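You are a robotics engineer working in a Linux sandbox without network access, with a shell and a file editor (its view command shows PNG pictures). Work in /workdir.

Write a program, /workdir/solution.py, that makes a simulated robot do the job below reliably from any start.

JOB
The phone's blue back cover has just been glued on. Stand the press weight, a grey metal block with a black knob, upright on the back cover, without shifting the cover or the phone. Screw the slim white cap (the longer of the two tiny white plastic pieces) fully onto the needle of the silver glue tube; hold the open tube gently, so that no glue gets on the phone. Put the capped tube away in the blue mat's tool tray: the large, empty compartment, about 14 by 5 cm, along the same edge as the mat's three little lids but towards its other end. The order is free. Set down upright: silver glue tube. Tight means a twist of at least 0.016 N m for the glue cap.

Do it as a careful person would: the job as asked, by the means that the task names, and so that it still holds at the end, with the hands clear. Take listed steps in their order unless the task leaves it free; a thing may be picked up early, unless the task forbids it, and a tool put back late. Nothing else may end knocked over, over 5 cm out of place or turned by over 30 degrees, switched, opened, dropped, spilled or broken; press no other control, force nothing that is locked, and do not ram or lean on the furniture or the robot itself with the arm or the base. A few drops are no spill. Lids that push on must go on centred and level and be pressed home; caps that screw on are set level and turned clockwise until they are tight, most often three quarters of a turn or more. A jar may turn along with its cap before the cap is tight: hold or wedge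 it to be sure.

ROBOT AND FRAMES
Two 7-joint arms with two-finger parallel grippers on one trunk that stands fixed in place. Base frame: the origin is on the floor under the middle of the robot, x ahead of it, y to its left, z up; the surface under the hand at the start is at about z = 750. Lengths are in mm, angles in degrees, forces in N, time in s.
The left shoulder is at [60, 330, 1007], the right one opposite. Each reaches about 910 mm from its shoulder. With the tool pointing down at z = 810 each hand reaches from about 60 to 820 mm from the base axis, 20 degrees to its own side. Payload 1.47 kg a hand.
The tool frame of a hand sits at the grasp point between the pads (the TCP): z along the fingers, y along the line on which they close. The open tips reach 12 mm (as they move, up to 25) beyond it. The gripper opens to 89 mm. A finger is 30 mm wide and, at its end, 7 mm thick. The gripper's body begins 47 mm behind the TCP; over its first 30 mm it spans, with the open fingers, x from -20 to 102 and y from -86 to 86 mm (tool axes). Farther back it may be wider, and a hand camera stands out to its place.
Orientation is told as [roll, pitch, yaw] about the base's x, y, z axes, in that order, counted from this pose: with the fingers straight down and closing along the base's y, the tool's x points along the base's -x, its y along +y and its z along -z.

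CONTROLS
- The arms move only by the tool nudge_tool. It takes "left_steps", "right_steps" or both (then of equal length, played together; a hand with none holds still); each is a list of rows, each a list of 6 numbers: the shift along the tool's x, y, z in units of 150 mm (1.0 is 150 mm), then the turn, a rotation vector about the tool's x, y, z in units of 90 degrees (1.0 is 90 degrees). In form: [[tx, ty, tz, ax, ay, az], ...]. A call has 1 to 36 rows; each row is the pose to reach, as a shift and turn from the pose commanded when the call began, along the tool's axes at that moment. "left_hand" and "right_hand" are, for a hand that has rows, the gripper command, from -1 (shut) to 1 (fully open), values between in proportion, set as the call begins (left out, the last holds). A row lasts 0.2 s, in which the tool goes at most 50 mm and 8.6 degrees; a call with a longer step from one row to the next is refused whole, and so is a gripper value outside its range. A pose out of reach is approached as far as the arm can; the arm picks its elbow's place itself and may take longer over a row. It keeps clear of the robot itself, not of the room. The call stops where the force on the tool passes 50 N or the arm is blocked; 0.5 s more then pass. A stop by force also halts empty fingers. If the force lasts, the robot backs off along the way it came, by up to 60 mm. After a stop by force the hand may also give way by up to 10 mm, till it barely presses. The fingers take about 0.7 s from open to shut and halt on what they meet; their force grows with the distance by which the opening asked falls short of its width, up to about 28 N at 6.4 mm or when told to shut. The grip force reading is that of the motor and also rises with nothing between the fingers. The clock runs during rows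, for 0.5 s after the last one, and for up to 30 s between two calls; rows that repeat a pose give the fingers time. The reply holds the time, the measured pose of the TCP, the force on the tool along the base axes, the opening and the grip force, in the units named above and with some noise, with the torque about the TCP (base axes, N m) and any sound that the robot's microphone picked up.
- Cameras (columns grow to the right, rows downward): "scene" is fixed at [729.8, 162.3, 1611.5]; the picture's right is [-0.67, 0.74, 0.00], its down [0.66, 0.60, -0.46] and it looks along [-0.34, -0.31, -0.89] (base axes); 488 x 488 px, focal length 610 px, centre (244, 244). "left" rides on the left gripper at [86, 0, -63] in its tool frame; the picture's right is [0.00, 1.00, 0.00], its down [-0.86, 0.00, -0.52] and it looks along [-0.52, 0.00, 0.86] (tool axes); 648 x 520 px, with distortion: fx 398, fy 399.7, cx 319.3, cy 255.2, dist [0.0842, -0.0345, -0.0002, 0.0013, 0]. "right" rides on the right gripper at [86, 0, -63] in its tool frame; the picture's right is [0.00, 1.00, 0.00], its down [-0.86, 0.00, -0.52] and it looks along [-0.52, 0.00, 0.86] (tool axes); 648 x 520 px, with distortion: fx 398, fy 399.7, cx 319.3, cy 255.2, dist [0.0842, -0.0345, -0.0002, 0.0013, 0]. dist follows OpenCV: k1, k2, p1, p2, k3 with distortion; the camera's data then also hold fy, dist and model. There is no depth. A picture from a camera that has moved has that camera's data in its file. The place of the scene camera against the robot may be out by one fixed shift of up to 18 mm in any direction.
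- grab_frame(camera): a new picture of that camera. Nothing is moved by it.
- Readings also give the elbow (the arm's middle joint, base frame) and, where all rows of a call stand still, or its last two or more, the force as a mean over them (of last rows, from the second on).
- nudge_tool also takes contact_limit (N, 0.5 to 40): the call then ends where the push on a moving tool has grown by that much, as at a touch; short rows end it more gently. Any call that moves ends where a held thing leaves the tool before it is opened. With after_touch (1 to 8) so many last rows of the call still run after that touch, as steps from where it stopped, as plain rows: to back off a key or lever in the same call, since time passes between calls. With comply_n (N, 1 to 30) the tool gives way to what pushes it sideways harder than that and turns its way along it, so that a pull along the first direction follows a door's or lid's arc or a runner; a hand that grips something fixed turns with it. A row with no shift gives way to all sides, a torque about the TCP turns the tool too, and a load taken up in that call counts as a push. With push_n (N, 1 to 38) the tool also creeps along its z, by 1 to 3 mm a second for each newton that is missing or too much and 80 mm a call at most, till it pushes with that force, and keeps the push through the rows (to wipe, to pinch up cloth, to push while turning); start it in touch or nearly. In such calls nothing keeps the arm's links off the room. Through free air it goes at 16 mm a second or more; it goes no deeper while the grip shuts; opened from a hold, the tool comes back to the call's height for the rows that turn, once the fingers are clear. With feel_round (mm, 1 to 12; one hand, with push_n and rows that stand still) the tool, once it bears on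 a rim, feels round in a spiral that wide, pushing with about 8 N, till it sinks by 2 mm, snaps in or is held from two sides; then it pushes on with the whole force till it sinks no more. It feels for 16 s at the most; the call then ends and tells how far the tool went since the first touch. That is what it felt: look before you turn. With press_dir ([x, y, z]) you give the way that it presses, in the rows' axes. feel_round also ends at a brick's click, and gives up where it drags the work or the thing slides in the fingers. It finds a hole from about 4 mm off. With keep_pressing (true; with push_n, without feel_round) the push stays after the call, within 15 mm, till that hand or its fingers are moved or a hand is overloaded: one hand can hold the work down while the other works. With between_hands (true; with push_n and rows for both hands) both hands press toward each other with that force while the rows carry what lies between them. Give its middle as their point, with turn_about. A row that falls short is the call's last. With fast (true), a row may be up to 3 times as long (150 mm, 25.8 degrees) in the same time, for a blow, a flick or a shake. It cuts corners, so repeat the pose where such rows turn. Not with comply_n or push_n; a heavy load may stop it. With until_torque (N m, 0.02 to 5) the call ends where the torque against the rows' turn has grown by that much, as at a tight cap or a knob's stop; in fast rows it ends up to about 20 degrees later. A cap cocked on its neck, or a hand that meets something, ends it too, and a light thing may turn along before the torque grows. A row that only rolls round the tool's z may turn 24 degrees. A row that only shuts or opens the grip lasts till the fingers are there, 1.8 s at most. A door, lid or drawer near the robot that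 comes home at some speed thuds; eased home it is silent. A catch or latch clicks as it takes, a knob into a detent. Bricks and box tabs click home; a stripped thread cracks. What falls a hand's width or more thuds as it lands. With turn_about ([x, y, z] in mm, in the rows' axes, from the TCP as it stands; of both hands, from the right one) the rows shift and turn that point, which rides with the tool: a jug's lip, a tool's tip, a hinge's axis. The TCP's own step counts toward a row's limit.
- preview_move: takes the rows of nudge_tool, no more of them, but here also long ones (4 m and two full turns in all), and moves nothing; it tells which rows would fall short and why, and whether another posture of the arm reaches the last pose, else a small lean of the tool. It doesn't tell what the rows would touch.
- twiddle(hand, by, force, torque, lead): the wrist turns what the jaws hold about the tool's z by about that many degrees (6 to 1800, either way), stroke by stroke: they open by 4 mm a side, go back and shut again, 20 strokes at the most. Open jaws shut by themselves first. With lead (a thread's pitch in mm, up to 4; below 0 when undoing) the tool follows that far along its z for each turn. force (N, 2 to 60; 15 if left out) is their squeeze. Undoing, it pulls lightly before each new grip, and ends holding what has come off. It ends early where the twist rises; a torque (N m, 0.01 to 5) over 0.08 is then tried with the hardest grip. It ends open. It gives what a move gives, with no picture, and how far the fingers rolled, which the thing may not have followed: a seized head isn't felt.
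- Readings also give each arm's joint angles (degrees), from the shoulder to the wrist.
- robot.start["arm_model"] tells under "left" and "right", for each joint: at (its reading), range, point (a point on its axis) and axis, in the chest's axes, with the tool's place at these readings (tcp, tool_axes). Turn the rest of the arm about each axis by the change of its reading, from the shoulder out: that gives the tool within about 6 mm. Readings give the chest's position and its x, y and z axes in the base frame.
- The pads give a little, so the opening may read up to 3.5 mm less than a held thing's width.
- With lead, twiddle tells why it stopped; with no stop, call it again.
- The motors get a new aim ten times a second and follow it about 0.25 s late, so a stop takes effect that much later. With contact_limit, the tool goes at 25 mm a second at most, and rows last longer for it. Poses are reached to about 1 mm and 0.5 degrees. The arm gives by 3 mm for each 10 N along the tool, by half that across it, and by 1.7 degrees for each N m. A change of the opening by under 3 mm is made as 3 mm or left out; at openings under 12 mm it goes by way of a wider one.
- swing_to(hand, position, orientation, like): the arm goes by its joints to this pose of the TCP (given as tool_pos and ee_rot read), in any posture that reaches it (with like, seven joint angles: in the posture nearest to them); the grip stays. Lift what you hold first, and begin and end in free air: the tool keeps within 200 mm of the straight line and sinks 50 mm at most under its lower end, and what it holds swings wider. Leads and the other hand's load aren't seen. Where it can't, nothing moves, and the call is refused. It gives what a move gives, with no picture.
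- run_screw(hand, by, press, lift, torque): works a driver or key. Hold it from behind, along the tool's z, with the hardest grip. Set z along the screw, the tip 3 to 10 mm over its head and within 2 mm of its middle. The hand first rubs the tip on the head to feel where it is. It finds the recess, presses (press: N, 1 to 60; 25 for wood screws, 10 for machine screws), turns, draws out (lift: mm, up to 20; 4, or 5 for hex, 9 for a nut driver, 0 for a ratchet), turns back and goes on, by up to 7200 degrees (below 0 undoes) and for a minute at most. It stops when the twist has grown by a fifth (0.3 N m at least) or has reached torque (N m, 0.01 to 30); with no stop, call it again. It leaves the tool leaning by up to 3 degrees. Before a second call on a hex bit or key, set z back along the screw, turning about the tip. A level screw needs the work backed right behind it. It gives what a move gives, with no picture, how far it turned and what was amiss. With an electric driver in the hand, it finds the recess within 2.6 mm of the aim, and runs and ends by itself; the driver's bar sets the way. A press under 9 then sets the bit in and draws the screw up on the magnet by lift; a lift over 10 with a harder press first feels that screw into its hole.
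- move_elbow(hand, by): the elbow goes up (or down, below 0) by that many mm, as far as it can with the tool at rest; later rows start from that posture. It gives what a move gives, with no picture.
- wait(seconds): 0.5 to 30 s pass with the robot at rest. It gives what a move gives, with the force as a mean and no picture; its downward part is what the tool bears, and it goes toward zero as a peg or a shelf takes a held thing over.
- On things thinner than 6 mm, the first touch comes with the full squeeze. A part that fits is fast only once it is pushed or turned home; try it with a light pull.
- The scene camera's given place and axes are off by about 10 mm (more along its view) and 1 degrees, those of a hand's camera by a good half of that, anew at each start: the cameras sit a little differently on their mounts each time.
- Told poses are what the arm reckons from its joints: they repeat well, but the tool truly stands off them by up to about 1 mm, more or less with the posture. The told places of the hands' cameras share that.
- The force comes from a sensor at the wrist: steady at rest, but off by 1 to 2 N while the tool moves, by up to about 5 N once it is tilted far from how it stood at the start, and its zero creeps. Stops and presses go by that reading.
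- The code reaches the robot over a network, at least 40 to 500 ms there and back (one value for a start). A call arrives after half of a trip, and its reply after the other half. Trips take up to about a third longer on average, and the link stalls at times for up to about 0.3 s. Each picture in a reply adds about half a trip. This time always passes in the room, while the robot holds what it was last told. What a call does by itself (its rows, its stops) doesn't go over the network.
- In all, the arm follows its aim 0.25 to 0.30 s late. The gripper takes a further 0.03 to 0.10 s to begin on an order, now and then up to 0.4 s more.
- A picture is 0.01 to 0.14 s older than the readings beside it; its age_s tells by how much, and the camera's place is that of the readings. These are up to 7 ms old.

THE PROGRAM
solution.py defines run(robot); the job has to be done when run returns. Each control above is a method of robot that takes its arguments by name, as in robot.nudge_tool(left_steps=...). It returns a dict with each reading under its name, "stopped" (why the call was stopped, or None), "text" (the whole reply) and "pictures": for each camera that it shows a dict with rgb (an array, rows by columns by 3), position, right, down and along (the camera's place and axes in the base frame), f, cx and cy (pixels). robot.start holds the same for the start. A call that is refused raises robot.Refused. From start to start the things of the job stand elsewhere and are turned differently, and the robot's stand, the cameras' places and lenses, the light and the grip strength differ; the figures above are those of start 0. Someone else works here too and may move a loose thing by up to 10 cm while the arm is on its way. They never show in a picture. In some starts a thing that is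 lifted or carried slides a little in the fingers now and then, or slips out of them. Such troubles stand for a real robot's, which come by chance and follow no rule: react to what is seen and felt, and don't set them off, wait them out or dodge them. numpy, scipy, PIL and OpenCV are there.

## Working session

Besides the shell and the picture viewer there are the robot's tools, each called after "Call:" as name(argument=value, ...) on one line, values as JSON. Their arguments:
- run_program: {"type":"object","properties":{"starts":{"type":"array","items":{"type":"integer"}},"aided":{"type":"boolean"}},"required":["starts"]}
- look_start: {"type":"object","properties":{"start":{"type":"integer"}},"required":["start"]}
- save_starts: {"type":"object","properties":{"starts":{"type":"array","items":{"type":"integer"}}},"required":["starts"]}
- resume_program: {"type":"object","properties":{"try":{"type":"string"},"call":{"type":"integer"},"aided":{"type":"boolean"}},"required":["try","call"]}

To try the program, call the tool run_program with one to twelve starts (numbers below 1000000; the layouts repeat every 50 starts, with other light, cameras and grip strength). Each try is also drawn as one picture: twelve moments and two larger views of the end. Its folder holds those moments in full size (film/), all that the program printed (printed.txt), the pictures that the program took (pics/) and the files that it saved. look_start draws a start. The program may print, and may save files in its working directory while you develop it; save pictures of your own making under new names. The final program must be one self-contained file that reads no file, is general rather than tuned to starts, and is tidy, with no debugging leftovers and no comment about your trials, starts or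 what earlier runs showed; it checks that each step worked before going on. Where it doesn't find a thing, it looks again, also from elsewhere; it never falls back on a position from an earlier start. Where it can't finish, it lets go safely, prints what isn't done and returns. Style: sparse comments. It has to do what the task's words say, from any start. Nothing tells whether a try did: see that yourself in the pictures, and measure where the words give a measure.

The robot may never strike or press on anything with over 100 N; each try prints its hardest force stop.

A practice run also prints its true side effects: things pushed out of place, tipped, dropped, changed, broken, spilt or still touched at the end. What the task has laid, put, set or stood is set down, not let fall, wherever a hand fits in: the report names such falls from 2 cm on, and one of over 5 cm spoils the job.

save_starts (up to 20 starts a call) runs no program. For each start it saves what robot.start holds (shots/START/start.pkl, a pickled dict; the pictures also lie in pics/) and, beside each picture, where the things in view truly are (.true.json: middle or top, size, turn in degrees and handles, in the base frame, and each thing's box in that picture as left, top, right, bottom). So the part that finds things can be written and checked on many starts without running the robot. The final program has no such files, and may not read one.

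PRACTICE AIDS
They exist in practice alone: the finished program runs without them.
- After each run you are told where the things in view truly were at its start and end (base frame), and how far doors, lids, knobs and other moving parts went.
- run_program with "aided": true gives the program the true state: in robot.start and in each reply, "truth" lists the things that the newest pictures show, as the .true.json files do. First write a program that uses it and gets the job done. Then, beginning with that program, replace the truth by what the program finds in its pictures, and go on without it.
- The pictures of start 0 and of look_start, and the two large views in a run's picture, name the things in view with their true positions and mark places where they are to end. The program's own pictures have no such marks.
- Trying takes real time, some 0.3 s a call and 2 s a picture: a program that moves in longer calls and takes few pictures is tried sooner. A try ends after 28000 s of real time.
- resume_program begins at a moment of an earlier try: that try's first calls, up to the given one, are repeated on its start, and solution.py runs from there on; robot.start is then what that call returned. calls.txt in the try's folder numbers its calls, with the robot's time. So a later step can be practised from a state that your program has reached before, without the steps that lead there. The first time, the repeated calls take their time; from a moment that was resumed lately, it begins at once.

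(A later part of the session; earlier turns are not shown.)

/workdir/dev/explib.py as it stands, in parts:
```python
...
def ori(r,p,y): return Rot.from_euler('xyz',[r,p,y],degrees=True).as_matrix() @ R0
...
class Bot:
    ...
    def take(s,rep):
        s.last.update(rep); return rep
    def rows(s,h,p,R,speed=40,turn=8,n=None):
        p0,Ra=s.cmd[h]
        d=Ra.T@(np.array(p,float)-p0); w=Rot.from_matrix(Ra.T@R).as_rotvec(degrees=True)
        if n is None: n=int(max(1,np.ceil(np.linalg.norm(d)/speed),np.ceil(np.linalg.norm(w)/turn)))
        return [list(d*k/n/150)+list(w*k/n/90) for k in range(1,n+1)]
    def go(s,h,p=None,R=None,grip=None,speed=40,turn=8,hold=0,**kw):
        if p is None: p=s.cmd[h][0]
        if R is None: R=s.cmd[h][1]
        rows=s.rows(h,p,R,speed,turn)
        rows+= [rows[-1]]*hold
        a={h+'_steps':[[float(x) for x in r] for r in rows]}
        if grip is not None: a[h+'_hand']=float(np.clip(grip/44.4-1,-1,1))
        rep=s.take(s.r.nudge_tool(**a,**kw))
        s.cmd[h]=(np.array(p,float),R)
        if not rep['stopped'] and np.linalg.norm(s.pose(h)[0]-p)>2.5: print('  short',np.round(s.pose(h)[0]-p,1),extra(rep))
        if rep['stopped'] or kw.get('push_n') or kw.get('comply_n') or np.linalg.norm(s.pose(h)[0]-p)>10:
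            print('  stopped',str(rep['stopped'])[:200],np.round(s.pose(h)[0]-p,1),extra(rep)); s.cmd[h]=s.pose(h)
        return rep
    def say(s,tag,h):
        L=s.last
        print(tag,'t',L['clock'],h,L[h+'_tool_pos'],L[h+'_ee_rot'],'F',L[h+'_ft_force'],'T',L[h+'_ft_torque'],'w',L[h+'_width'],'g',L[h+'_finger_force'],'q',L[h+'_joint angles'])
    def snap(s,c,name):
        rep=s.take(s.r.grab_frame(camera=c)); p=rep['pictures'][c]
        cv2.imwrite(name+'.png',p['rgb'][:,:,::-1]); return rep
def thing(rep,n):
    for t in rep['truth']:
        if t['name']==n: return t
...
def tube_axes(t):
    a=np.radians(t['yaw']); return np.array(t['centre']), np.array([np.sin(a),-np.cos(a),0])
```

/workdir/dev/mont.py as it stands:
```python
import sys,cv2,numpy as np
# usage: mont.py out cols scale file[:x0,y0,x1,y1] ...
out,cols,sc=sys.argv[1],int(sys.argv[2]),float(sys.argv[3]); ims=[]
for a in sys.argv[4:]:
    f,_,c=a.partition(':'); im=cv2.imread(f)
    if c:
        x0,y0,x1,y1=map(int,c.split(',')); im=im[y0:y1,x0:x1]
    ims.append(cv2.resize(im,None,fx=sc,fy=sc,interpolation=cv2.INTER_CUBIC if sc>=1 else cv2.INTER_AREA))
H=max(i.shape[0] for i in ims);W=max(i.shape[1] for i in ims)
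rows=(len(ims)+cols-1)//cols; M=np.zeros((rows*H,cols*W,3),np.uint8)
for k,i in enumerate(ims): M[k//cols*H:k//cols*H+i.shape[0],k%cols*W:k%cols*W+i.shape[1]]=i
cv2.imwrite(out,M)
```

View /workdir/pics/m.png

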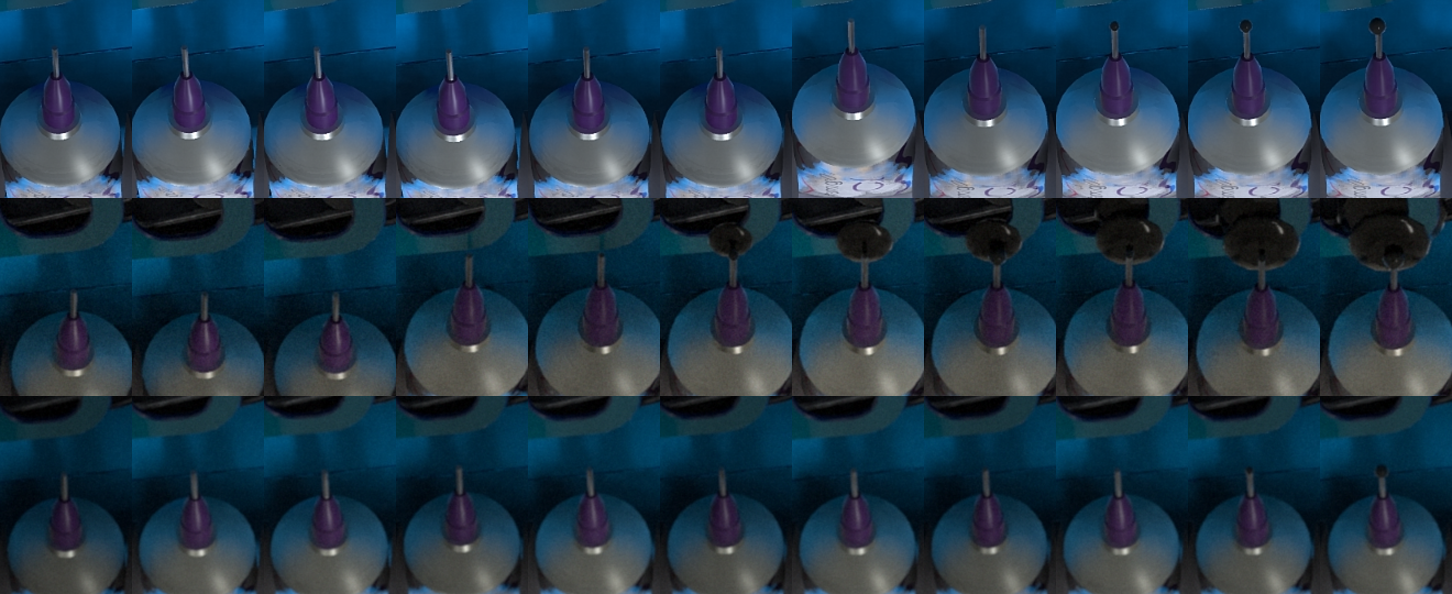

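```bash
cd /workdir; cat >> dev/explib.py <<'E'
def gentle(b,h,w=31.0):
    for k in range(12):
        b.go(h,grip=w+5,hold=1); b.go(h,grip=w,hold=3); F=b.last[h+'_finger_force']
        print('   gentle %.1f'%w,b.last[h+'_width'],F)
        if F<0.6: w-=0.8
        elif F<2.8: w-=0.35
        elif F>4.6: w+=0.3
        else: return w
def short(rep,n):
    t=thing(rep,n)
    return None if t is None else (n,t['centre'],t['yaw'],t['tilt'],t['foot_top_z'])
def pivot(b,h,local,target,R,**kw):
    return b.go(h,np.array(target)-R@np.array(local),R,**kw)
E
cat > dev/e7.py <<'E'
def run(robot):
    b=Bot(robot)
    b.go('left',[450,300,950])
    c,n=tube_axes(thing(robot.start,'glue tube')); c[0]+=0.5
    R=ori(0,-25,-99)
    P=c+n*18; P[2]=783
    b.go('right',P+[0,0,60],R,grip=50)
    b.go('right',P,speed=10)
    w=gentle(b,'right')
    b.go('right',P+[0,0,25]-n*15,speed=10)
    Q=np.array([430,-100,850.])
    b.go('right',Q,ori(0,65,-90),turn=5); print(short(b.last,'glue tube'))
    b.go('right',Q-[0,0,60],speed=1.5,contact_limit=1.0); b.say('touch','right'); print(short(b.last,'glue tube'))
    b.go('right',grip=55,hold=4)
    b.go('right',b.cmd['right'][0]+[0,-110,20],speed=15); t=thing(b.snap('right','a'),'glue tube'); print(t)
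    c,m=tube_axes(thing(robot.start,'glue cap'))
    R=ori(0,45,95)
    P=c+m*14; P[2]=753+27.6+0.8
    b.go('left',P+[0,0,50],R,grip=24)
    b.go('left',P,speed=10); b.snap('left','b')
    b.go('left',grip=0,hold=5); b.say('cap','left'); print(short(b.last,'glue cap'))
    b.go('left',P+[0,0,40],speed=10);  print(short(b.snap('left','c'),'glue cap'))
    b.go('left',[430,60,900],ori(0,0,45))
    b.go('left',[410,-85,915],ori(0,-45,0)); b.say('over','left');  print(short(b.snap('left','d'),'glue cap'),short(b.snap('right','e'),'glue tube'))
E
cat dev/explib.py dev/e7.py > solution.py
```

```text
(no output)
```

Call:
run_program(starts=[0], aided=true)

```text
start 0: the program crashed; ended at 39 s after 26 calls; force stops 0; side effects: glue tube broken; glue tube is still touched; picture: runs/011_start0/film.png
truly, at the start (base frame, mm): press weight middle [718.0, -95.0, 776.0], turned 63.0 degrees; phone back cover middle [484.0, 25.0, 762.0], turned -90.0 degrees; glue tube middle [501.0, -112.0, 766.0], turned 171.0 degrees; mat tool tray top [622.0, -137.0, 753.0], turned -90.0 degrees; glue cap middle [483.0, 139.0, 757.0], turned -175.0 degrees; paste jar lid middle [423.0, 300.0, 769.0], turned -90.0 degrees; stained wipe middle [458.0, 271.0, 754.0], its own corners [[463.0, 239.0, 750.0], [457.0, 232.0, 751.0], [450.0, 239.0, 752.0], [450.0, 248.0, 753.0]], 31% lying open; solder paste jar middle [423.0, 300.0, 760.0], turned -90.0 degrees; holder thumb screw middle [546.0, 282.0, 772.0], turned to 0.0 degrees (shut 0.0, open 360.0); opened phone middle [484.0, 25.0, 757.0], turned -83.0 degrees; screwdriver swivel cap middle [455.0, -286.0, 759.0], turned to 0.0 degrees (shut 0.0, open 360.0); dispensing tip middle [593.0, 151.0, 756.0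], turned -144.0 degrees; holder backstop middle [546.0, 282.0, 760.0], slid to 0.0 (shut 0.0, open 20.0); metal opening pick middle [585.0, 105.0, 755.0], turned -90.0 degrees; sensor ribbon middle [462.0, -18.0, 762.0]; precision screwdriver middle [520.0, -297.0, 757.0], turned 81.0 degrees
truly, at the end (base frame, mm): press weight middle [718.0, -95.0, 776.0], turned 63.0 degrees; phone back cover middle [484.0, 25.0, 762.0], turned -90.0 degrees; glue tube middle [431.0, -84.0, 832.0], turned 180.0 degrees; mat tool tray top [622.0, -137.0, 753.0], turned -90.0 degrees; sensor ribbon middle [462.0, -18.0, 762.0]; silicone repair mat middle [510.0, -31.0, 754.0], turned -90.0 degrees; opened phone middle [484.0, 25.0, 757.0], turned -83.0 degrees; paste jar lid middle [423.0, 300.0, 769.0], turned -90.0 degrees; solder paste jar middle [423.0, 300.0, 760.0], turned -90.0 degrees; stained wipe middle [458.0, 271.0, 754.0], its own corners [[463.0, 239.0, 750.0], [457.0, 232.0, 751.0], [450.0, 239.0, 752.0], [450.0, 248.0, 753.0]], 31% lying open; holder thumb screw middle [546.0, 282.0, 772.0], turned to 0.0 degrees (shut 0.0, open 360.0); screwdriver swivel cap middle [455.0, -286.0, 759.0], turned to 0.0 degrees (shut 0.0, open 360.0); holder backstop middle [546.0, 282.0, 760.0], slid to 0.0 (shut 0.0, open 20.0); precision screwdriver middle [520.0, -297.0, 757.0], turned 81.0 degrees; sprung holder jaw middle [592.0, 272.0, 762.0], slid to -0.0 (shut 0.0, open 24.0); circuit board holder middle [589.0, 275.0, 760.0], turned -102.0 degrees
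truly, parts that move: holder thumb screw turns from 0 (shut) to 360 (open) degrees: 0 at the start, 0 to 0 on the way, 0 at the end; screwdriver swivel cap turns from 0 (shut) to 360 (open) degrees: 0 at the start, 0 to 0 on the way, 0 at the end; holder backstop slides from 0 (shut) to 20 (open) mm: 0 at the start, 0 to 0 on the way, 0 at the end; sprung holder jaw slides from 0 (shut) to 24 (open) mm: -0 at the start, -0 to -0 on the way, -0 at the end; stripper switch slides from 0 (shut) to 8 (open) mm: 0 at the start, 0 to 0 on the way, 0 at the end; holder side jaw slides from 0 (shut) to 16 (open) mm: 0 at the start, 0 to 0 on the way, 0 at the end; right mat lid turns from 0 (shut) to 150 (open) degrees: -0 at the start, -0 to -0 on the way, -0 at the end
   gentle 31.0 30.8 0.4
   gentle 30.2 30.8 1.3
   gentle 29.8 30.4 2.2
   gentle 29.5 30.4 2.7
  stopped stopped in row 4 (right hand): the held thing left the tool; the commanded pose is now the measured one [-0.1  0.   0.1] []
   gentle 29.1 29.6 0.0
   gentle 28.3 29.2 0.7
  stopped stopped in row 4 (right hand): the held thing left the tool; the commanded pose is now the measured one [ 0.   0.  -0.2] []
   gentle 28.0 28.4 0.1
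   gentle 27.2 27.6 0.6
   gentle 26.8 27.6 1.9
   gentle 26.5 27.6 2.8
('glue tube', [431.0, -84.0, 832.0], 180.0, 0, [779.0, 885.0])
Traceback (most recent call last):
  File "solution.py", line 83, in run
    b.go('right',Q-[0,0,60],speed=1.5,contact_limit=1.0); b.say('touch','right'); print(short(b.last,'glue tube'))
    ~~~~^^^^^^^^^^^^^^^^^^^^^^^^^^^^^^^^^^^^^^^^^^^^^^^^
  File "solution.py", line 26, in go
    rep=s.take(s.r.nudge_tool(**a,**kw))
               ~~~~~~~~~~~~~~^^^^^^^^^^
Refused: the rows must be a list of 1 to 36 entries
```

```bash
cd /workdir/runs/011_start0; tail -2 calls.txt; python3 ../../dev/mont.py ../../pics/m.png 3 0.8 a.png b.png c.png d.png e.png film/11*.png
```

```text
24 34.8 s nudge_tool
25 39.2 s nudge_tool[ WARN:0@0.008] global loadsave.cpp:275 findDecoder imread_('a.png'): can't open/read file: check file path/integrity
Traceback (most recent call last):
  File "/workdir/runs/011_start0/../../dev/mont.py", line 8, in <module>
    ims.append(cv2.resize(im,None,fx=sc,fy=sc,interpolation=cv2.INTER_CUBIC if sc>=1 else cv2.INTER_AREA))
               ~~~~~~~~~~^^^^^^^^^^^^^^^^^^^^^^^^^^^^^^^^^^^^^^^^^^^^^^^^^^^^^^^^^^^^^^^^^^^^^^^^^^^^^^^^
cv2.error: OpenCV(4.12.0) /io/opencv/modules/imgproc/src/resize.cpp:4208: error: (-215:Assertion failed) !ssize.empty() in function 'resize'
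```

View /workdir/pics/m.png

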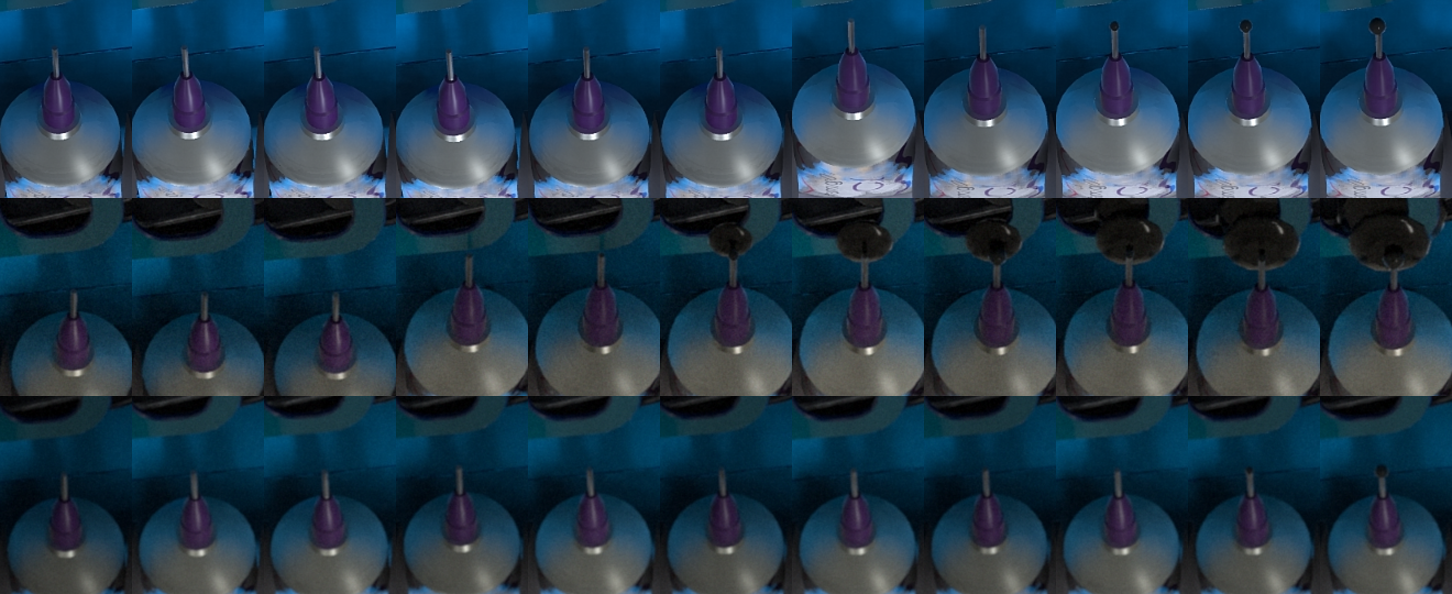

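```bash
cd /workdir; python3 - <<'E'
s=open('dev/explib.py').read()
s=s.replace("rows=s.rows(h,p,R,speed,turn)\n","rows=s.rows(h,p,R,speed,turn)\n        if len(rows)+hold>36: rows=s.rows(h,p,R,n=36-hold)\n")
open('dev/explib.py','w').write(s)
E
cat > dev/e8.py <<'E'
def run(robot):
    b=Bot(robot)
    b.go('left',[450,300,950])
    c,n=tube_axes(thing(robot.start,'glue tube')); c[0]+=0.5
    R=ori(0,-25,-99)
    P=c+n*18; P[2]=783
    b.go('right',P+[0,0,60],R,grip=50)
    b.go('right',P,speed=10)
    h='right'
    for w in (31,30.2,29.85,29.5,29.15,28.35,28,27.2):
        b.go(h,grip=w+5,hold=1); print('open',b.last['right_width'])
        b.go(h,grip=w,hold=0); L=b.last; print(w,L['clock'],L['right_width'],L['right_finger_force'],L['right_ft_force'])
        for k in range(2):
            b.take(robot.wait(seconds=0.5)); L=b.last; print(w,L['clock'],L['right_width'],L['right_finger_force'],L['right_ft_force'])
        print({k:v for k,v in thing(b.snap('right','b%03d'%round(400-w*10)),'glue tube').items() if k!='name'})
E
cat dev/explib.py dev/e8.py > solution.py
```

```text
(no output)
```

Call:
run_program(starts=[0], aided=true)

```text
start 0: the program ran to its end; ended at 42 s after 43 calls; force stops 0; side effects: glue tube broken; glue tube is still touched; picture: runs/012_start0/film.png
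truly, at the start (base frame, mm): press weight middle [718.0, -95.0, 776.0], turned 63.0 degrees; phone back cover middle [484.0, 25.0, 762.0], turned -90.0 degrees; glue tube middle [501.0, -112.0, 766.0], turned 171.0 degrees; mat tool tray top [622.0, -137.0, 753.0], turned -90.0 degrees; glue cap middle [483.0, 139.0, 757.0], turned -175.0 degrees; paste jar lid middle [423.0, 300.0, 769.0], turned -90.0 degrees; stained wipe middle [458.0, 271.0, 754.0], its own corners [[463.0, 239.0, 750.0], [457.0, 232.0, 751.0], [450.0, 239.0, 752.0], [450.0, 248.0, 753.0]], 31% lying open; solder paste jar middle [423.0, 300.0, 760.0], turned -90.0 degrees; holder thumb screw middle [546.0, 282.0, 772.0], turned to 0.0 degrees (shut 0.0, open 360.0); opened phone middle [484.0, 25.0, 757.0], turned -83.0 degrees; screwdriver swivel cap middle [455.0, -286.0, 759.0], turned to 0.0 degrees (shut 0.0, open 360.0); dispensing tip middle [593.0, 151.0, 756.0], turned -144.0 degrees; holder backstop middle [546.0, 282.0, 760.0], slid to 0.0 (shut 0.0, open 20.0); metal opening pick middle [585.0, 105.0, 755.0], turned -90.0 degrees; sensor ribbon middle [462.0, -18.0, 762.0]; precision screwdriver middle [520.0, -297.0, 757.0], turned 81.0 degrees
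truly, at the end (base frame, mm): press weight middle [718.0, -95.0, 776.0], turned 63.0 degrees; phone back cover middle [484.0, 25.0, 762.0], turned -90.0 degrees; glue tube middle [502.0, -112.0, 766.0], turned 171.0 degrees; mat tool tray top [622.0, -137.0, 753.0], turned -90.0 degrees; silicone repair mat middle [510.0, -31.0, 754.0], turned -90.0 degrees; sensor ribbon middle [462.0, -18.0, 762.0]; opened phone middle [484.0, 25.0, 757.0], turned -83.0 degrees; plastic pry card middle [634.0, 3.0, 753.0], turned -90.0 degrees; yellow spudger middle [640.0, 3.0, 757.0], turned -90.0 degrees; paste jar lid middle [423.0, 300.0, 769.0], turned -90.0 degrees; solder paste jar middle [423.0, 300.0, 760.0], turned -90.0 degrees; stained wipe middle [458.0, 271.0, 754.0], its own corners [[463.0, 239.0, 750.0], [457.0, 232.0, 751.0], [450.0, 239.0, 752.0], [450.0, 248.0, 753.0]], 31% lying open; screwdriver swivel cap middle [455.0, -286.0, 759.0], turned to 0.0 degrees (shut 0.0, open 360.0); precision screwdriver middle [520.0, -297.0, 757.0], turned 81.0 degrees; holder thumb screw middle [546.0, 282.0, 772.0], turned to 0.0 degrees (shut 0.0, open 360.0); holder backstop middle [546.0, 282.0, 760.0], slid to 0.0 (shut 0.0, open 20.0)
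truly, parts that move: holder thumb screw turns from 0 (shut) to 360 (open) degrees: 0 at the start, 0 to 0 on the way, 0 at the end; screwdriver swivel cap turns from 0 (shut) to 360 (open) degrees: 0 at the start, 0 to 0 on the way, 0 at the end; holder backstop slides from 0 (shut) to 20 (open) mm: 0 at the start, 0 to 0 on the way, 0 at the end; sprung holder jaw slides from 0 (shut) to 24 (open) mm: -0 at the start, -0 to -0 on the way, -0 at the end; stripper switch slides from 0 (shut) to 8 (open) mm: 0 at the start, 0 to 0 on the way, 0 at the end; holder side jaw slides from 0 (shut) to 16 (open) mm: 0 at the start, 0 to 0 on the way, 0 at the end
open 36.0
31 8.6 30.8 0.3 [-0.2, 0.0, 0.2]
31 9.7 30.8 0.1 [-0.2, 0.0, 0.2]
31 10.8 30.8 0.1 [-0.2, 0.0, 0.1]
{'centre': [501.0, -112.0, 766.0], 'size': [42.0, 27.0, 106.0], 'yaw': 171.0, 'tilt': 90, 'foot_top_z': [753.0, 780.0]}
open 34.8
30.2 13.0 30.4 1.4 [-0.1, 0.1, 0.1]
30.2 14.1 30.8 1.3 [-0.1, -0.1, 0.2]
30.2 15.3 30.8 1.0 [-0.1, 0.0, 0.2]
{'centre': [502.0, -112.0, 766.0], 'size': [42.0, 27.0, 106.0], 'yaw': 171.0, 'tilt': 90, 'foot_top_z': [753.0, 780.0]}
open 34.4
29.85 17.7 30.4 2.1 [0.2, 0.0, -0.1]
29.85 18.7 30.4 1.7 [0.2, 0.0, 0.1]
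29.85 19.8 30.4 1.9 [0.2, 0.1, 0.1]
{'centre': [502.0, -112.0, 766.0], 'size': [42.0, 27.0, 106.0], 'yaw': 171.0, 'tilt': 90, 'foot_top_z': [753.0, 780.0]}
open 34.4
29.5 21.9 30.4 2.8 [0.1, 0.0, 0.1]
29.5 23.0 30.4 2.7 [0.1, 0.1, 0.1]
29.5 24.1 30.4 2.3 [0.1, 0.0, 0.1]
{'centre': [502.0, -112.0, 766.0], 'size': [42.0, 27.0, 106.0], 'yaw': 171.0, 'tilt': 90, 'foot_top_z': [753.0, 780.0]}
open 34.4
29.15 26.7 28.8 24.7 [0.0, 0.0, 0.1]
29.15 27.8 29.6 0.1 [0.0, 0.0, 0.0]
29.15 28.9 29.6 0.0 [0.0, 0.0, 0.0]
{'centre': [502.0, -112.0, 766.0], 'size': [42.0, 27.0, 106.0], 'yaw': 171.0, 'tilt': 90, 'foot_top_z': [753.0, 780.0]}
open 33.6
28.35 31.0 29.2 1.4 [0.0, 0.1, 0.0]
28.35 32.1 29.2 0.9 [0.1, 0.1, 0.0]
28.35 33.1 29.2 1.2 [0.0, 0.2, 0.0]
{'centre': [502.0, -112.0, 766.0], 'size': [42.0, 27.0, 106.0], 'yaw': 171.0, 'tilt': 90, 'foot_top_z': [753.0, 780.0]}
open 33.2
28 35.5 28.4 22.1 [0.0, -0.1, 0.0]
28 36.5 28.0 0.5 [0.0, 0.1, 0.1]
28 37.6 28.0 0.8 [0.0, 0.1, 0.2]
{'centre': [502.0, -112.0, 766.0], 'size': [42.0, 27.0, 106.0], 'yaw': 171.0, 'tilt': 90, 'foot_top_z': [753.0, 780.0]}
open 32.0
27.2 40.0 27.6 2.0 [-0.1, 0.1, 0.1]
27.2 41.0 27.6 1.6 [0.0, 0.1, -0.1]
27.2 42.1 27.6 1.5 [0.0, 0.1, 0.1]
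{'centre': [502.0, -112.0, 766.0], 'size': [42.0, 27.0, 106.0], 'yaw': 171.0, 'tilt': 90, 'foot_top_z': [753.0, 780.0]}
```

```bash
cd /workdir/runs/012_start0; cat printed.txt; python3 ../../dev/mont.py ../../pics/m.png 4 1.7 $(for f in b*.png; do echo $f:210,220,410,460; done)
```

```text
open 36.0
31 8.6 30.8 0.3 [-0.2, 0.0, 0.2]
31 9.7 30.8 0.1 [-0.2, 0.0, 0.2]
31 10.8 30.8 0.1 [-0.2, 0.0, 0.1]
{'centre': [501.0, -112.0, 766.0], 'size': [42.0, 27.0, 106.0], 'yaw': 171.0, 'tilt': 90, 'foot_top_z': [753.0, 780.0]}
open 34.8
30.2 13.0 30.4 1.4 [-0.1, 0.1, 0.1]
30.2 14.1 30.8 1.3 [-0.1, -0.1, 0.2]
30.2 15.3 30.8 1.0 [-0.1, 0.0, 0.2]
{'centre': [502.0, -112.0, 766.0], 'size': [42.0, 27.0, 106.0], 'yaw': 171.0, 'tilt': 90, 'foot_top_z': [753.0, 780.0]}
open 34.4
29.85 17.7 30.4 2.1 [0.2, 0.0, -0.1]
29.85 18.7 30.4 1.7 [0.2, 0.0, 0.1]
29.85 19.8 30.4 1.9 [0.2, 0.1, 0.1]
{'centre': [502.0, -112.0, 766.0], 'size': [42.0, 27.0, 106.0], 'yaw': 171.0, 'tilt': 90, 'foot_top_z': [753.0, 780.0]}
open 34.4
29.5 21.9 30.4 2.8 [0.1, 0.0, 0.1]
29.5 23.0 30.4 2.7 [0.1, 0.1, 0.1]
29.5 24.1 30.4 2.3 [0.1, 0.0, 0.1]
{'centre': [502.0, -112.0, 766.0], 'size': [42.0, 27.0, 106.0], 'yaw': 171.0, 'tilt': 90, 'foot_top_z': [753.0, 780.0]}
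open 34.4
29.15 26.7 28.8 24.7 [0.0, 0.0, 0.1]
29.15 27.8 29.6 0.1 [0.0, 0.0, 0.0]
29.15 28.9 29.6 0.0 [0.0, 0.0, 0.0]
{'centre': [502.0, -112.0, 766.0], 'size': [42.0, 27.0, 106.0], 'yaw': 171.0, 'tilt': 90, 'foot_top_z': [753.0, 780.0]}
open 33.6
28.35 31.0 29.2 1.4 [0.0, 0.1, 0.0]
28.35 32.1 29.2 0.9 [0.1, 0.1, 0.0]
28.35 33.1 29.2 1.2 [0.0, 0.2, 0.0]
{'centre': [502.0, -112.0, 766.0], 'size': [42.0, 27.0, 106.0], 'yaw': 171.0, 'tilt': 90, 'foot_top_z': [753.0, 780.0]}
open 33.2
28 35.5 28.4 22.1 [0.0, -0.1, 0.0]
28 36.5 28.0 0.5 [0.0, 0.1, 0.1]
28 37.6 28.0 0.8 [0.0, 0.1, 0.2]
{'centre': [502.0, -112.0, 766.0], 'size': [42.0, 27.0, 106.0], 'yaw': 171.0, 'tilt': 90, 'foot_top_z': [753.0, 780.0]}
open 32.0
27.2 40.0 27.6 2.0 [-0.1, 0.1, 0.1]
27.2 41.0 27.6 1.6 [0.0, 0.1, -0.1]
27.2 42.1 27.6 1.5 [0.0, 0.1, 0.1]
{'centre': [502.0, -112.0, 766.0], 'size': [42.0, 27.0, 106.0], 'yaw': 171.0, 'tilt': 90, 'foot_top_z': [753.0, 780.0]}
```

View /workdir/pics/m.png

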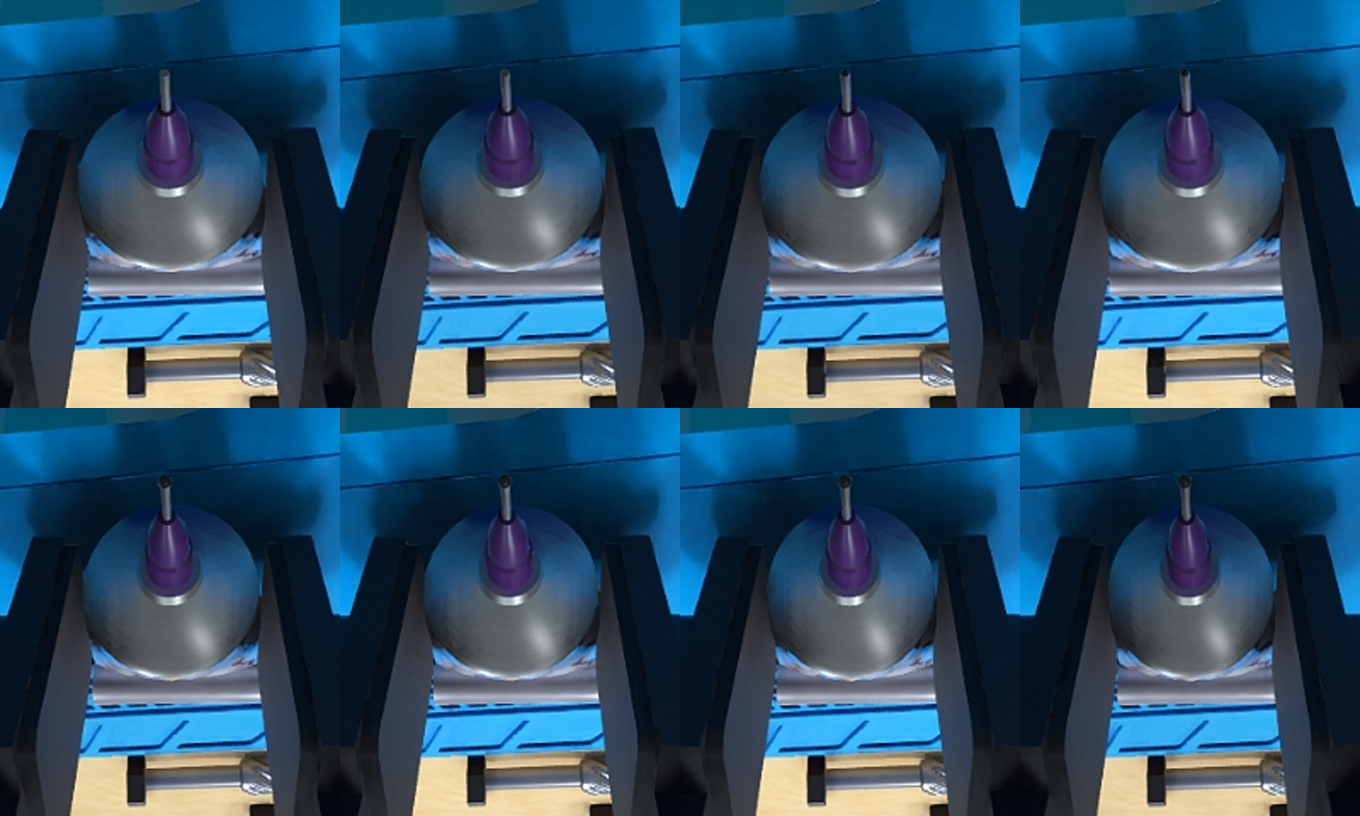

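```bash
cd /workdir; cat > dev/e9.py <<'E'
def sweep(b,robot,h,ws,op):
    for w in ws:
        b.go(h,grip=op,hold=2)
        b.go(h,grip=w,hold=0); out=[(b.last[h+'_width'],b.last[h+'_finger_force'])]
        for k in range(3):
            b.take(robot.wait(seconds=0.5)); out.append((b.last[h+'_width'],b.last[h+'_finger_force']))
        print('cmd',w,out)
    b.go(h,grip=op+10,hold=2)
def run(robot):
    b=Bot(robot)
    b.go('left',[450,300,950])
    t=thing(robot.start,'press weight'); yaw=(t['yaw']+180)%180-180
    P=np.array(t['centre']); P[2]=786
    b.go('right',P+[0,0,60],ori(0,0,yaw),grip=70); b.go('right',P,speed=10)
    sweep(b,robot,'right',[48,47.5,47.2,46.9,46.6,46.3,46,45.5,45,44,43],55)
    b.go('right',P+[0,0,60])
    c,n=tube_axes(thing(robot.start,'glue tube')); c[0]+=0.5
    R=ori(0,-25,-99)
    P=c+n*18; P[2]=783
    b.go('right',P+[0,0,60],R,grip=50)
    b.go('right',P,speed=10)
    sweep(b,robot,'right',[28.0,28.3,28.6,28.8,29.0,29.2,29.4],37)
    R=ori(0,-20,-99)
    P=c+n*8; P[2]=783
    b.go('right',P,R,speed=10)
    sweep(b,robot,'right',[32.6,32.3,32,31.7,31.4,31.1,30.8,30.5,30.2],39)
E
cat dev/explib.py dev/e9.py > solution.py
```

```text
(no output)
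```

Call:
run_program(starts=[0], aided=true)

```text
start 0: the program ran to its end; ended at 175 s after 145 calls; force stops 0; side effects: none; picture: runs/013_start0/film.png
truly, at the start (base frame, mm): press weight middle [718.0, -95.0, 776.0], turned 63.0 degrees; phone back cover middle [484.0, 25.0, 762.0], turned -90.0 degrees; glue tube middle [501.0, -112.0, 766.0], turned 171.0 degrees; mat tool tray top [622.0, -137.0, 753.0], turned -90.0 degrees; glue cap middle [483.0, 139.0, 757.0], turned -175.0 degrees; paste jar lid middle [423.0, 300.0, 769.0], turned -90.0 degrees; stained wipe middle [458.0, 271.0, 754.0], its own corners [[463.0, 239.0, 750.0], [457.0, 232.0, 751.0], [450.0, 239.0, 752.0], [450.0, 248.0, 753.0]], 31% lying open; solder paste jar middle [423.0, 300.0, 760.0], turned -90.0 degrees; holder thumb screw middle [546.0, 282.0, 772.0], turned to 0.0 degrees (shut 0.0, open 360.0); opened phone middle [484.0, 25.0, 757.0], turned -83.0 degrees; screwdriver swivel cap middle [455.0, -286.0, 759.0], turned to 0.0 degrees (shut 0.0, open 360.0); dispensing tip middle [593.0, 151.0, 756.0], turned -144.0 degrees; holder backstop middle [546.0, 282.0, 760.0], slid to 0.0 (shut 0.0, open 20.0); metal opening pick middle [585.0, 105.0, 755.0], turned -90.0 degrees; sensor ribbon middle [462.0, -18.0, 762.0]; precision screwdriver middle [520.0, -297.0, 757.0], turned 81.0 degrees
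truly, at the end (base frame, mm): press weight middle [717.0, -95.0, 776.0], turned 63.0 degrees; phone back cover middle [484.0, 25.0, 762.0], turned -90.0 degrees; glue tube middle [502.0, -112.0, 766.0], turned 170.0 degrees; mat tool tray top [622.0, -137.0, 753.0], turned -90.0 degrees; silicone repair mat middle [510.0, -31.0, 754.0], turned -90.0 degrees; sensor ribbon middle [462.0, -18.0, 762.0]; opened phone middle [484.0, 25.0, 757.0], turned -83.0 degrees; plastic pry card middle [634.0, 3.0, 753.0], turned -90.0 degrees; yellow spudger middle [640.0, 3.0, 757.0], turned -90.0 degrees; paste jar lid middle [423.0, 300.0, 769.0], turned -90.0 degrees; screwdriver swivel cap middle [455.0, -286.0, 759.0], turned to 0.0 degrees (shut 0.0, open 360.0); precision screwdriver middle [520.0, -297.0, 757.0], turned 81.0 degrees; solder paste jar middle [423.0, 300.0, 760.0], turned -90.0 degrees; stained wipe middle [458.0, 271.0, 754.0], its own corners [[463.0, 239.0, 750.0], [457.0, 232.0, 751.0], [450.0, 239.0, 752.0], [450.0, 248.0, 753.0]], 31% lying open; holder thumb screw middle [546.0, 282.0, 772.0], turned to 0.0 degrees (shut 0.0, open 360.0); holder backstop middle [546.0, 282.0, 760.0], slid to 0.0 (shut 0.0, open 20.0)
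truly, parts that move: holder thumb screw turns from 0 (shut) to 360 (open) degrees: 0 at the start, 0 to 0 on the way, 0 at the end; screwdriver swivel cap turns from 0 (shut) to 360 (open) degrees: 0 at the start, 0 to 0 on the way, 0 at the end; holder backstop slides from 0 (shut) to 20 (open) mm: 0 at the start, 0 to 0 on the way, 0 at the end; sprung holder jaw slides from 0 (shut) to 24 (open) mm: -0 at the start, -0 to -0 on the way, -0 at the end; stripper switch slides from 0 (shut) to 8 (open) mm: 0 at the start, 0 to 0 on the way, 0 at the end; holder side jaw slides from 0 (shut) to 16 (open) mm: 0 at the start, 0 to 0 on the way, 0 at the end; right mat lid turns from 0 (shut) to 150 (open) degrees: -0 at the start, -0 to -0 on the way, -0 at the end
cmd 48 [(48.4, 0.7), (48.4, 0.1), (48.4, 0.9), (48.4, 0.7)]
cmd 47.5 [(48.0, 1.6), (48.0, 1.4), (48.0, 2.0), (48.0, 1.6)]
cmd 47.2 [(48.0, 3.1), (48.0, 3.0), (48.0, 2.7), (48.0, 2.0)]
cmd 46.9 [(48.0, 2.7), (48.0, 2.3), (48.0, 2.9), (48.0, 2.6)]
cmd 46.6 [(48.0, 15.7), (48.0, 16.4), (48.0, 16.9), (48.0, 16.5)]
cmd 46.3 [(48.0, 16.3), (48.0, 16.6), (48.0, 16.7), (48.0, 17.5)]
cmd 46 [(48.0, 16.4), (48.0, 16.6), (48.0, 16.3), (48.0, 16.6)]
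cmd 45.5 [(48.0, 16.8), (48.0, 16.8), (48.0, 16.7), (48.0, 16.2)]
cmd 45 [(48.0, 16.6), (48.0, 16.6), (48.0, 16.9), (48.0, 16.2)]
cmd 44 [(48.0, 16.7), (48.0, 16.7), (48.0, 16.5), (48.0, 16.9)]
cmd 43 [(48.0, 16.5), (48.0, 16.6), (48.0, 16.8), (48.0, 16.9)]
cmd 28.0 [(30.0, 4.7), (30.0, 4.4), (30.0, 5.1), (30.0, 5.2)]
cmd 28.3 [(30.0, 5.7), (30.0, 5.7), (30.0, 5.9), (30.0, 5.6)]
cmd 28.6 [(30.0, 4.1), (30.0, 3.4), (30.0, 4.3), (30.0, 4.0)]
cmd 28.8 [(30.0, 2.6), (30.0, 3.2), (30.0, 2.9), (30.0, 3.1)]
cmd 29.0 [(30.0, 2.9), (30.0, 3.1), (30.0, 2.9), (30.0, 3.3)]
cmd 29.2 [(30.0, 2.8), (30.0, 3.2), (30.0, 2.9), (30.0, 2.9)]
cmd 29.4 [(30.0, 3.1), (30.0, 2.5), (30.0, 2.5), (30.0, 2.8)]
cmd 32.6 [(32.8, 0.1), (32.8, 0.0), (32.8, 0.0), (32.8, 0.0)]
cmd 32.3 [(32.4, 0.9), (32.4, 1.2), (32.4, 0.8), (32.4, 0.4)]
cmd 32 [(32.4, 0.4), (32.4, 0.1), (32.4, 0.5), (32.4, 0.3)]
cmd 31.7 [(32.0, 1.0), (32.0, 1.7), (32.0, 1.9), (32.0, 1.7)]
cmd 31.4 [(32.0, 2.1), (32.0, 3.0), (32.0, 2.5), (32.0, 2.4)]
cmd 31.1 [(32.0, 2.4), (32.0, 2.4), (32.0, 2.3), (32.0, 2.8)]
cmd 30.8 [(32.0, 2.8), (32.0, 2.8), (32.0, 2.8), (32.0, 3.1)]
cmd 30.5 [(30.8, 1.4), (30.8, 0.4), (30.8, 1.3), (30.8, 0.8)]
cmd 30.2 [(30.8, 0.4), (30.8, 0.0), (30.8, 0.1), (30.8, 0.3)]
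```

```bash
cd /workdir; python3 - <<'E'
s=open('dev/e7.py').read()
s=s.replace("    w=gentle(b,'right')\n","    b.go('right',grip=37); b.go('right',grip=28.4,hold=3); b.say('grip','right')\n")
open('dev/e7.py','w').write(s)
E
cat dev/explib.py dev/e7.py > solution.py
```

```text
(no output)
```

Call:
run_program(starts=[0], aided=true)

```text
start 0: the program ran to its end; ended at 41 s after 21 calls; force stops 0; side effects: glue tube/cap is still touched; picture: runs/014_start0/film.png
truly, at the start (base frame, mm): press weight middle [718.0, -95.0, 776.0], turned 63.0 degrees; phone back cover middle [484.0, 25.0, 762.0], turned -90.0 degrees; glue tube middle [501.0, -112.0, 766.0], turned 171.0 degrees; mat tool tray top [622.0, -137.0, 753.0], turned -90.0 degrees; glue cap middle [483.0, 139.0, 757.0], turned -175.0 degrees; paste jar lid middle [423.0, 300.0, 769.0], turned -90.0 degrees; stained wipe middle [458.0, 271.0, 754.0], its own corners [[463.0, 239.0, 750.0], [457.0, 232.0, 751.0], [450.0, 239.0, 752.0], [450.0, 248.0, 753.0]], 31% lying open; solder paste jar middle [423.0, 300.0, 760.0], turned -90.0 degrees; holder thumb screw middle [546.0, 282.0, 772.0], turned to 0.0 degrees (shut 0.0, open 360.0); opened phone middle [484.0, 25.0, 757.0], turned -83.0 degrees; screwdriver swivel cap middle [455.0, -286.0, 759.0], turned to 0.0 degrees (shut 0.0, open 360.0); dispensing tip middle [593.0, 151.0, 756.0], turned -144.0 degrees; holder backstop middle [546.0, 282.0, 760.0], slid to 0.0 (shut 0.0, open 20.0); metal opening pick middle [585.0, 105.0, 755.0], turned -90.0 degrees; sensor ribbon middle [462.0, -18.0, 762.0]; precision screwdriver middle [520.0, -297.0, 757.0], turned 81.0 degrees
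truly, at the end (base frame, mm): press weight middle [718.0, -95.0, 776.0], turned 63.0 degrees; phone back cover middle [484.0, 25.0, 762.0], turned -90.0 degrees; glue tube middle [502.0, -151.0, 766.0], turned 173.0 degrees; mat tool tray top [622.0, -137.0, 753.0], turned -90.0 degrees; glue cap middle [434.0, -85.0, 901.0], turned 90.0 degrees; precision screwdriver middle [520.0, -297.0, 757.0], turned 81.0 degrees; sensor ribbon middle [462.0, -18.0, 762.0]; silicone repair mat middle [510.0, -31.0, 754.0], turned -90.0 degrees; opened phone middle [484.0, 25.0, 757.0], turned -83.0 degrees; plastic pry card middle [634.0, 3.0, 753.0], turned -90.0 degrees; yellow spudger middle [640.0, 3.0, 757.0], turned -90.0 degrees; metal opening pick middle [585.0, 105.0, 755.0], turned -90.0 degrees; battery charger middle [533.0, -497.0, 758.0], turned -90.0 degrees; right mat lid middle [635.0, 74.0, 759.0], turned to -0.0 degrees (shut 0.0, open 150.0); steel parts dish middle [735.0, -285.0, 758.0], turned -90.0 degrees; dispensing tip middle [593.0, 151.0, 756.0], turned -144.0 degrees
truly, parts that move: holder thumb screw turns from 0 (shut) to 360 (open) degrees: 0 at the start, 0 to 0 on the way, 0 at the end; screwdriver swivel cap turns from 0 (shut) to 360 (open) degrees: 0 at the start, 0 to 0 on the way, 0 at the end; holder backstop slides from 0 (shut) to 20 (open) mm: 0 at the start, 0 to 0 on the way, 0 at the end; sprung holder jaw slides from 0 (shut) to 24 (open) mm: -0 at the start, -0 to -0 on the way, -0 at the end; stripper switch slides from 0 (shut) to 8 (open) mm: 0 at the start, 0 to 0 on the way, 0 at the end; holder side jaw slides from 0 (shut) to 16 (open) mm: 0 at the start, 0 to 0 on the way, 0 at the end; right mat lid turns from 0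 (shut) to 150 (open) degrees: -0 at the start, -0 to -0 on the way, -0 at the end; left mat lid turns from 0 (shut) to 150 (open) degrees: -0 at the start, -0 to -0 on the way, -0 at the end
grip t 9.2 right [504.2, -94.1, 783.1] [0.0, -25.1, -99.0] F [0.1, 0.1, 0.2] T [0.0, 0.01, 0.0] w 28.0 g 0.1 q [71.1, 42.3, -42.4, 102.2, 9.6, 62.2, -54.1]
('glue tube', [502.0, -151.0, 766.0], 173.0, 90, [753.0, 780.0])
touch t 22.6 right [429.8, -100.4, 789.9] [0.1, 65.1, -89.8] F [-0.3, -0.3, 0.2] T [-0.01, -0.02, -0.04] w 28.0 g 0.0 q [37.4, 26.4, -32.3, 138.6, 93.2, 77.0, -159.2]
('glue tube', [502.0, -151.0, 766.0], 173.0, 90, [753.0, 780.0])
{'name': 'glue tube', 'centre': [502.0, -151.0, 766.0], 'size': [42.0, 27.0, 106.0], 'yaw': 173.0, 'tilt': 90, 'foot_top_z': [753.0, 780.0]}
cap t 34.0 left [481.4, 153.0, 781.4] [0.1, 45.0, 95.2] F [0.0, -0.1, 0.2] T [0.03, 0.0, -0.04] w 8.0 g 27.4 q [29.9, 20.0, -23.2, 134.4, 80.2, 52.1, -143.3]
('glue cap', [483.0, 139.0, 757.0], -175.0, 92, [752.0, 762.0])
('glue cap', [483.0, 139.0, 798.0], -175.0, 92, [793.0, 803.0])
over t 40.4 left [410.1, -85.3, 914.8] [-0.2, -45.1, 0.2] F [-0.1, 0.0, 0.2] T [0.01, 0.04, -0.01] w 8.0 g 27.6 q [64.4, 8.3, -4.0, 125.5, -66.0, 41.8, -69.2]
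('glue cap', [434.0, -86.0, 901.0], 90.0, 1, [887.0, 914.0]) ('glue tube', [502.0, -151.0, 766.0], 173.0, 90, [753.0, 780.0])
```

```bash
cd /workdir/runs/014_start0; rm ../../pics/m.png; tail -2 calls.txt; python3 ../../dev/mont.py ../../pics/m.png 3 0.8 a.png b.png c.png d.png e.png film/11*.png
```

```text
20 40.4 s grab_frame
21 40.5 s grab_frame
```

View /workdir/pics/m.png

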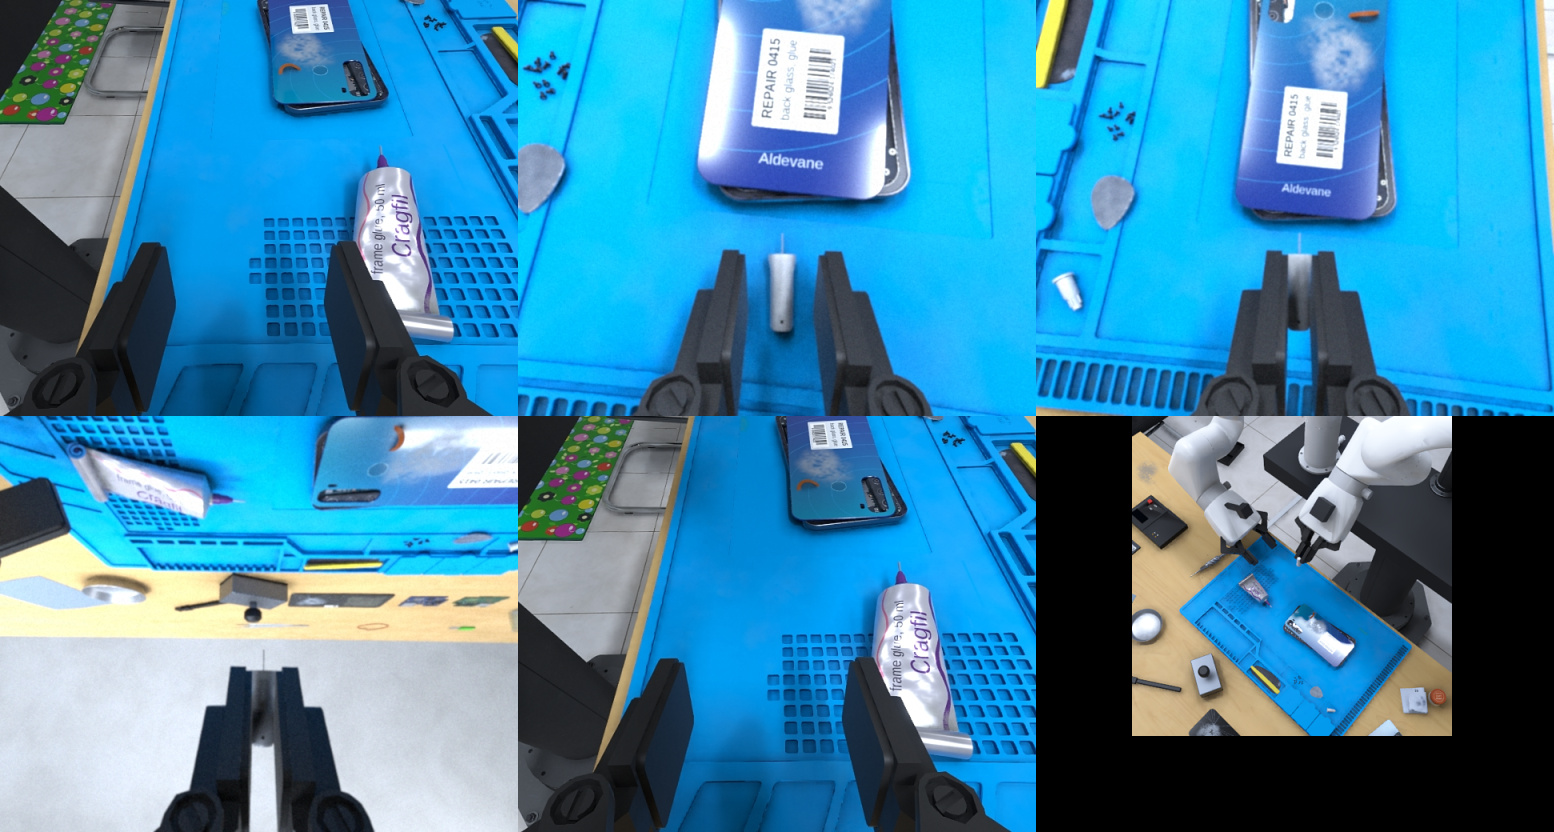

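```bash
cd /workdir/runs/014_start0; rm ../../pics/m.png; head -8 calls.txt; ls film; python3 ../../dev/mont.py ../../pics/m.png 4 1.8 $(for f in film/0[0-3]*.png; do echo $f:120,180,340,400; done)
```

```text
1 1.4 s nudge_tool
2 4.6 s nudge_tool
3 6.6 s nudge_tool
4 7.6 s nudge_tool
5 9.2 s nudge_tool
6 10.4 s nudge_tool
7 14.8 s nudge_tool
8 22.6 s nudge_tool
00_0s.png
01_7s.png
02_7s.png
03_15s.png
04_15s.png
05_23s.png
06_23s.png
07_30s.png
08_30s.png
09_36s.png
10_36s.png
11_41s.png
```

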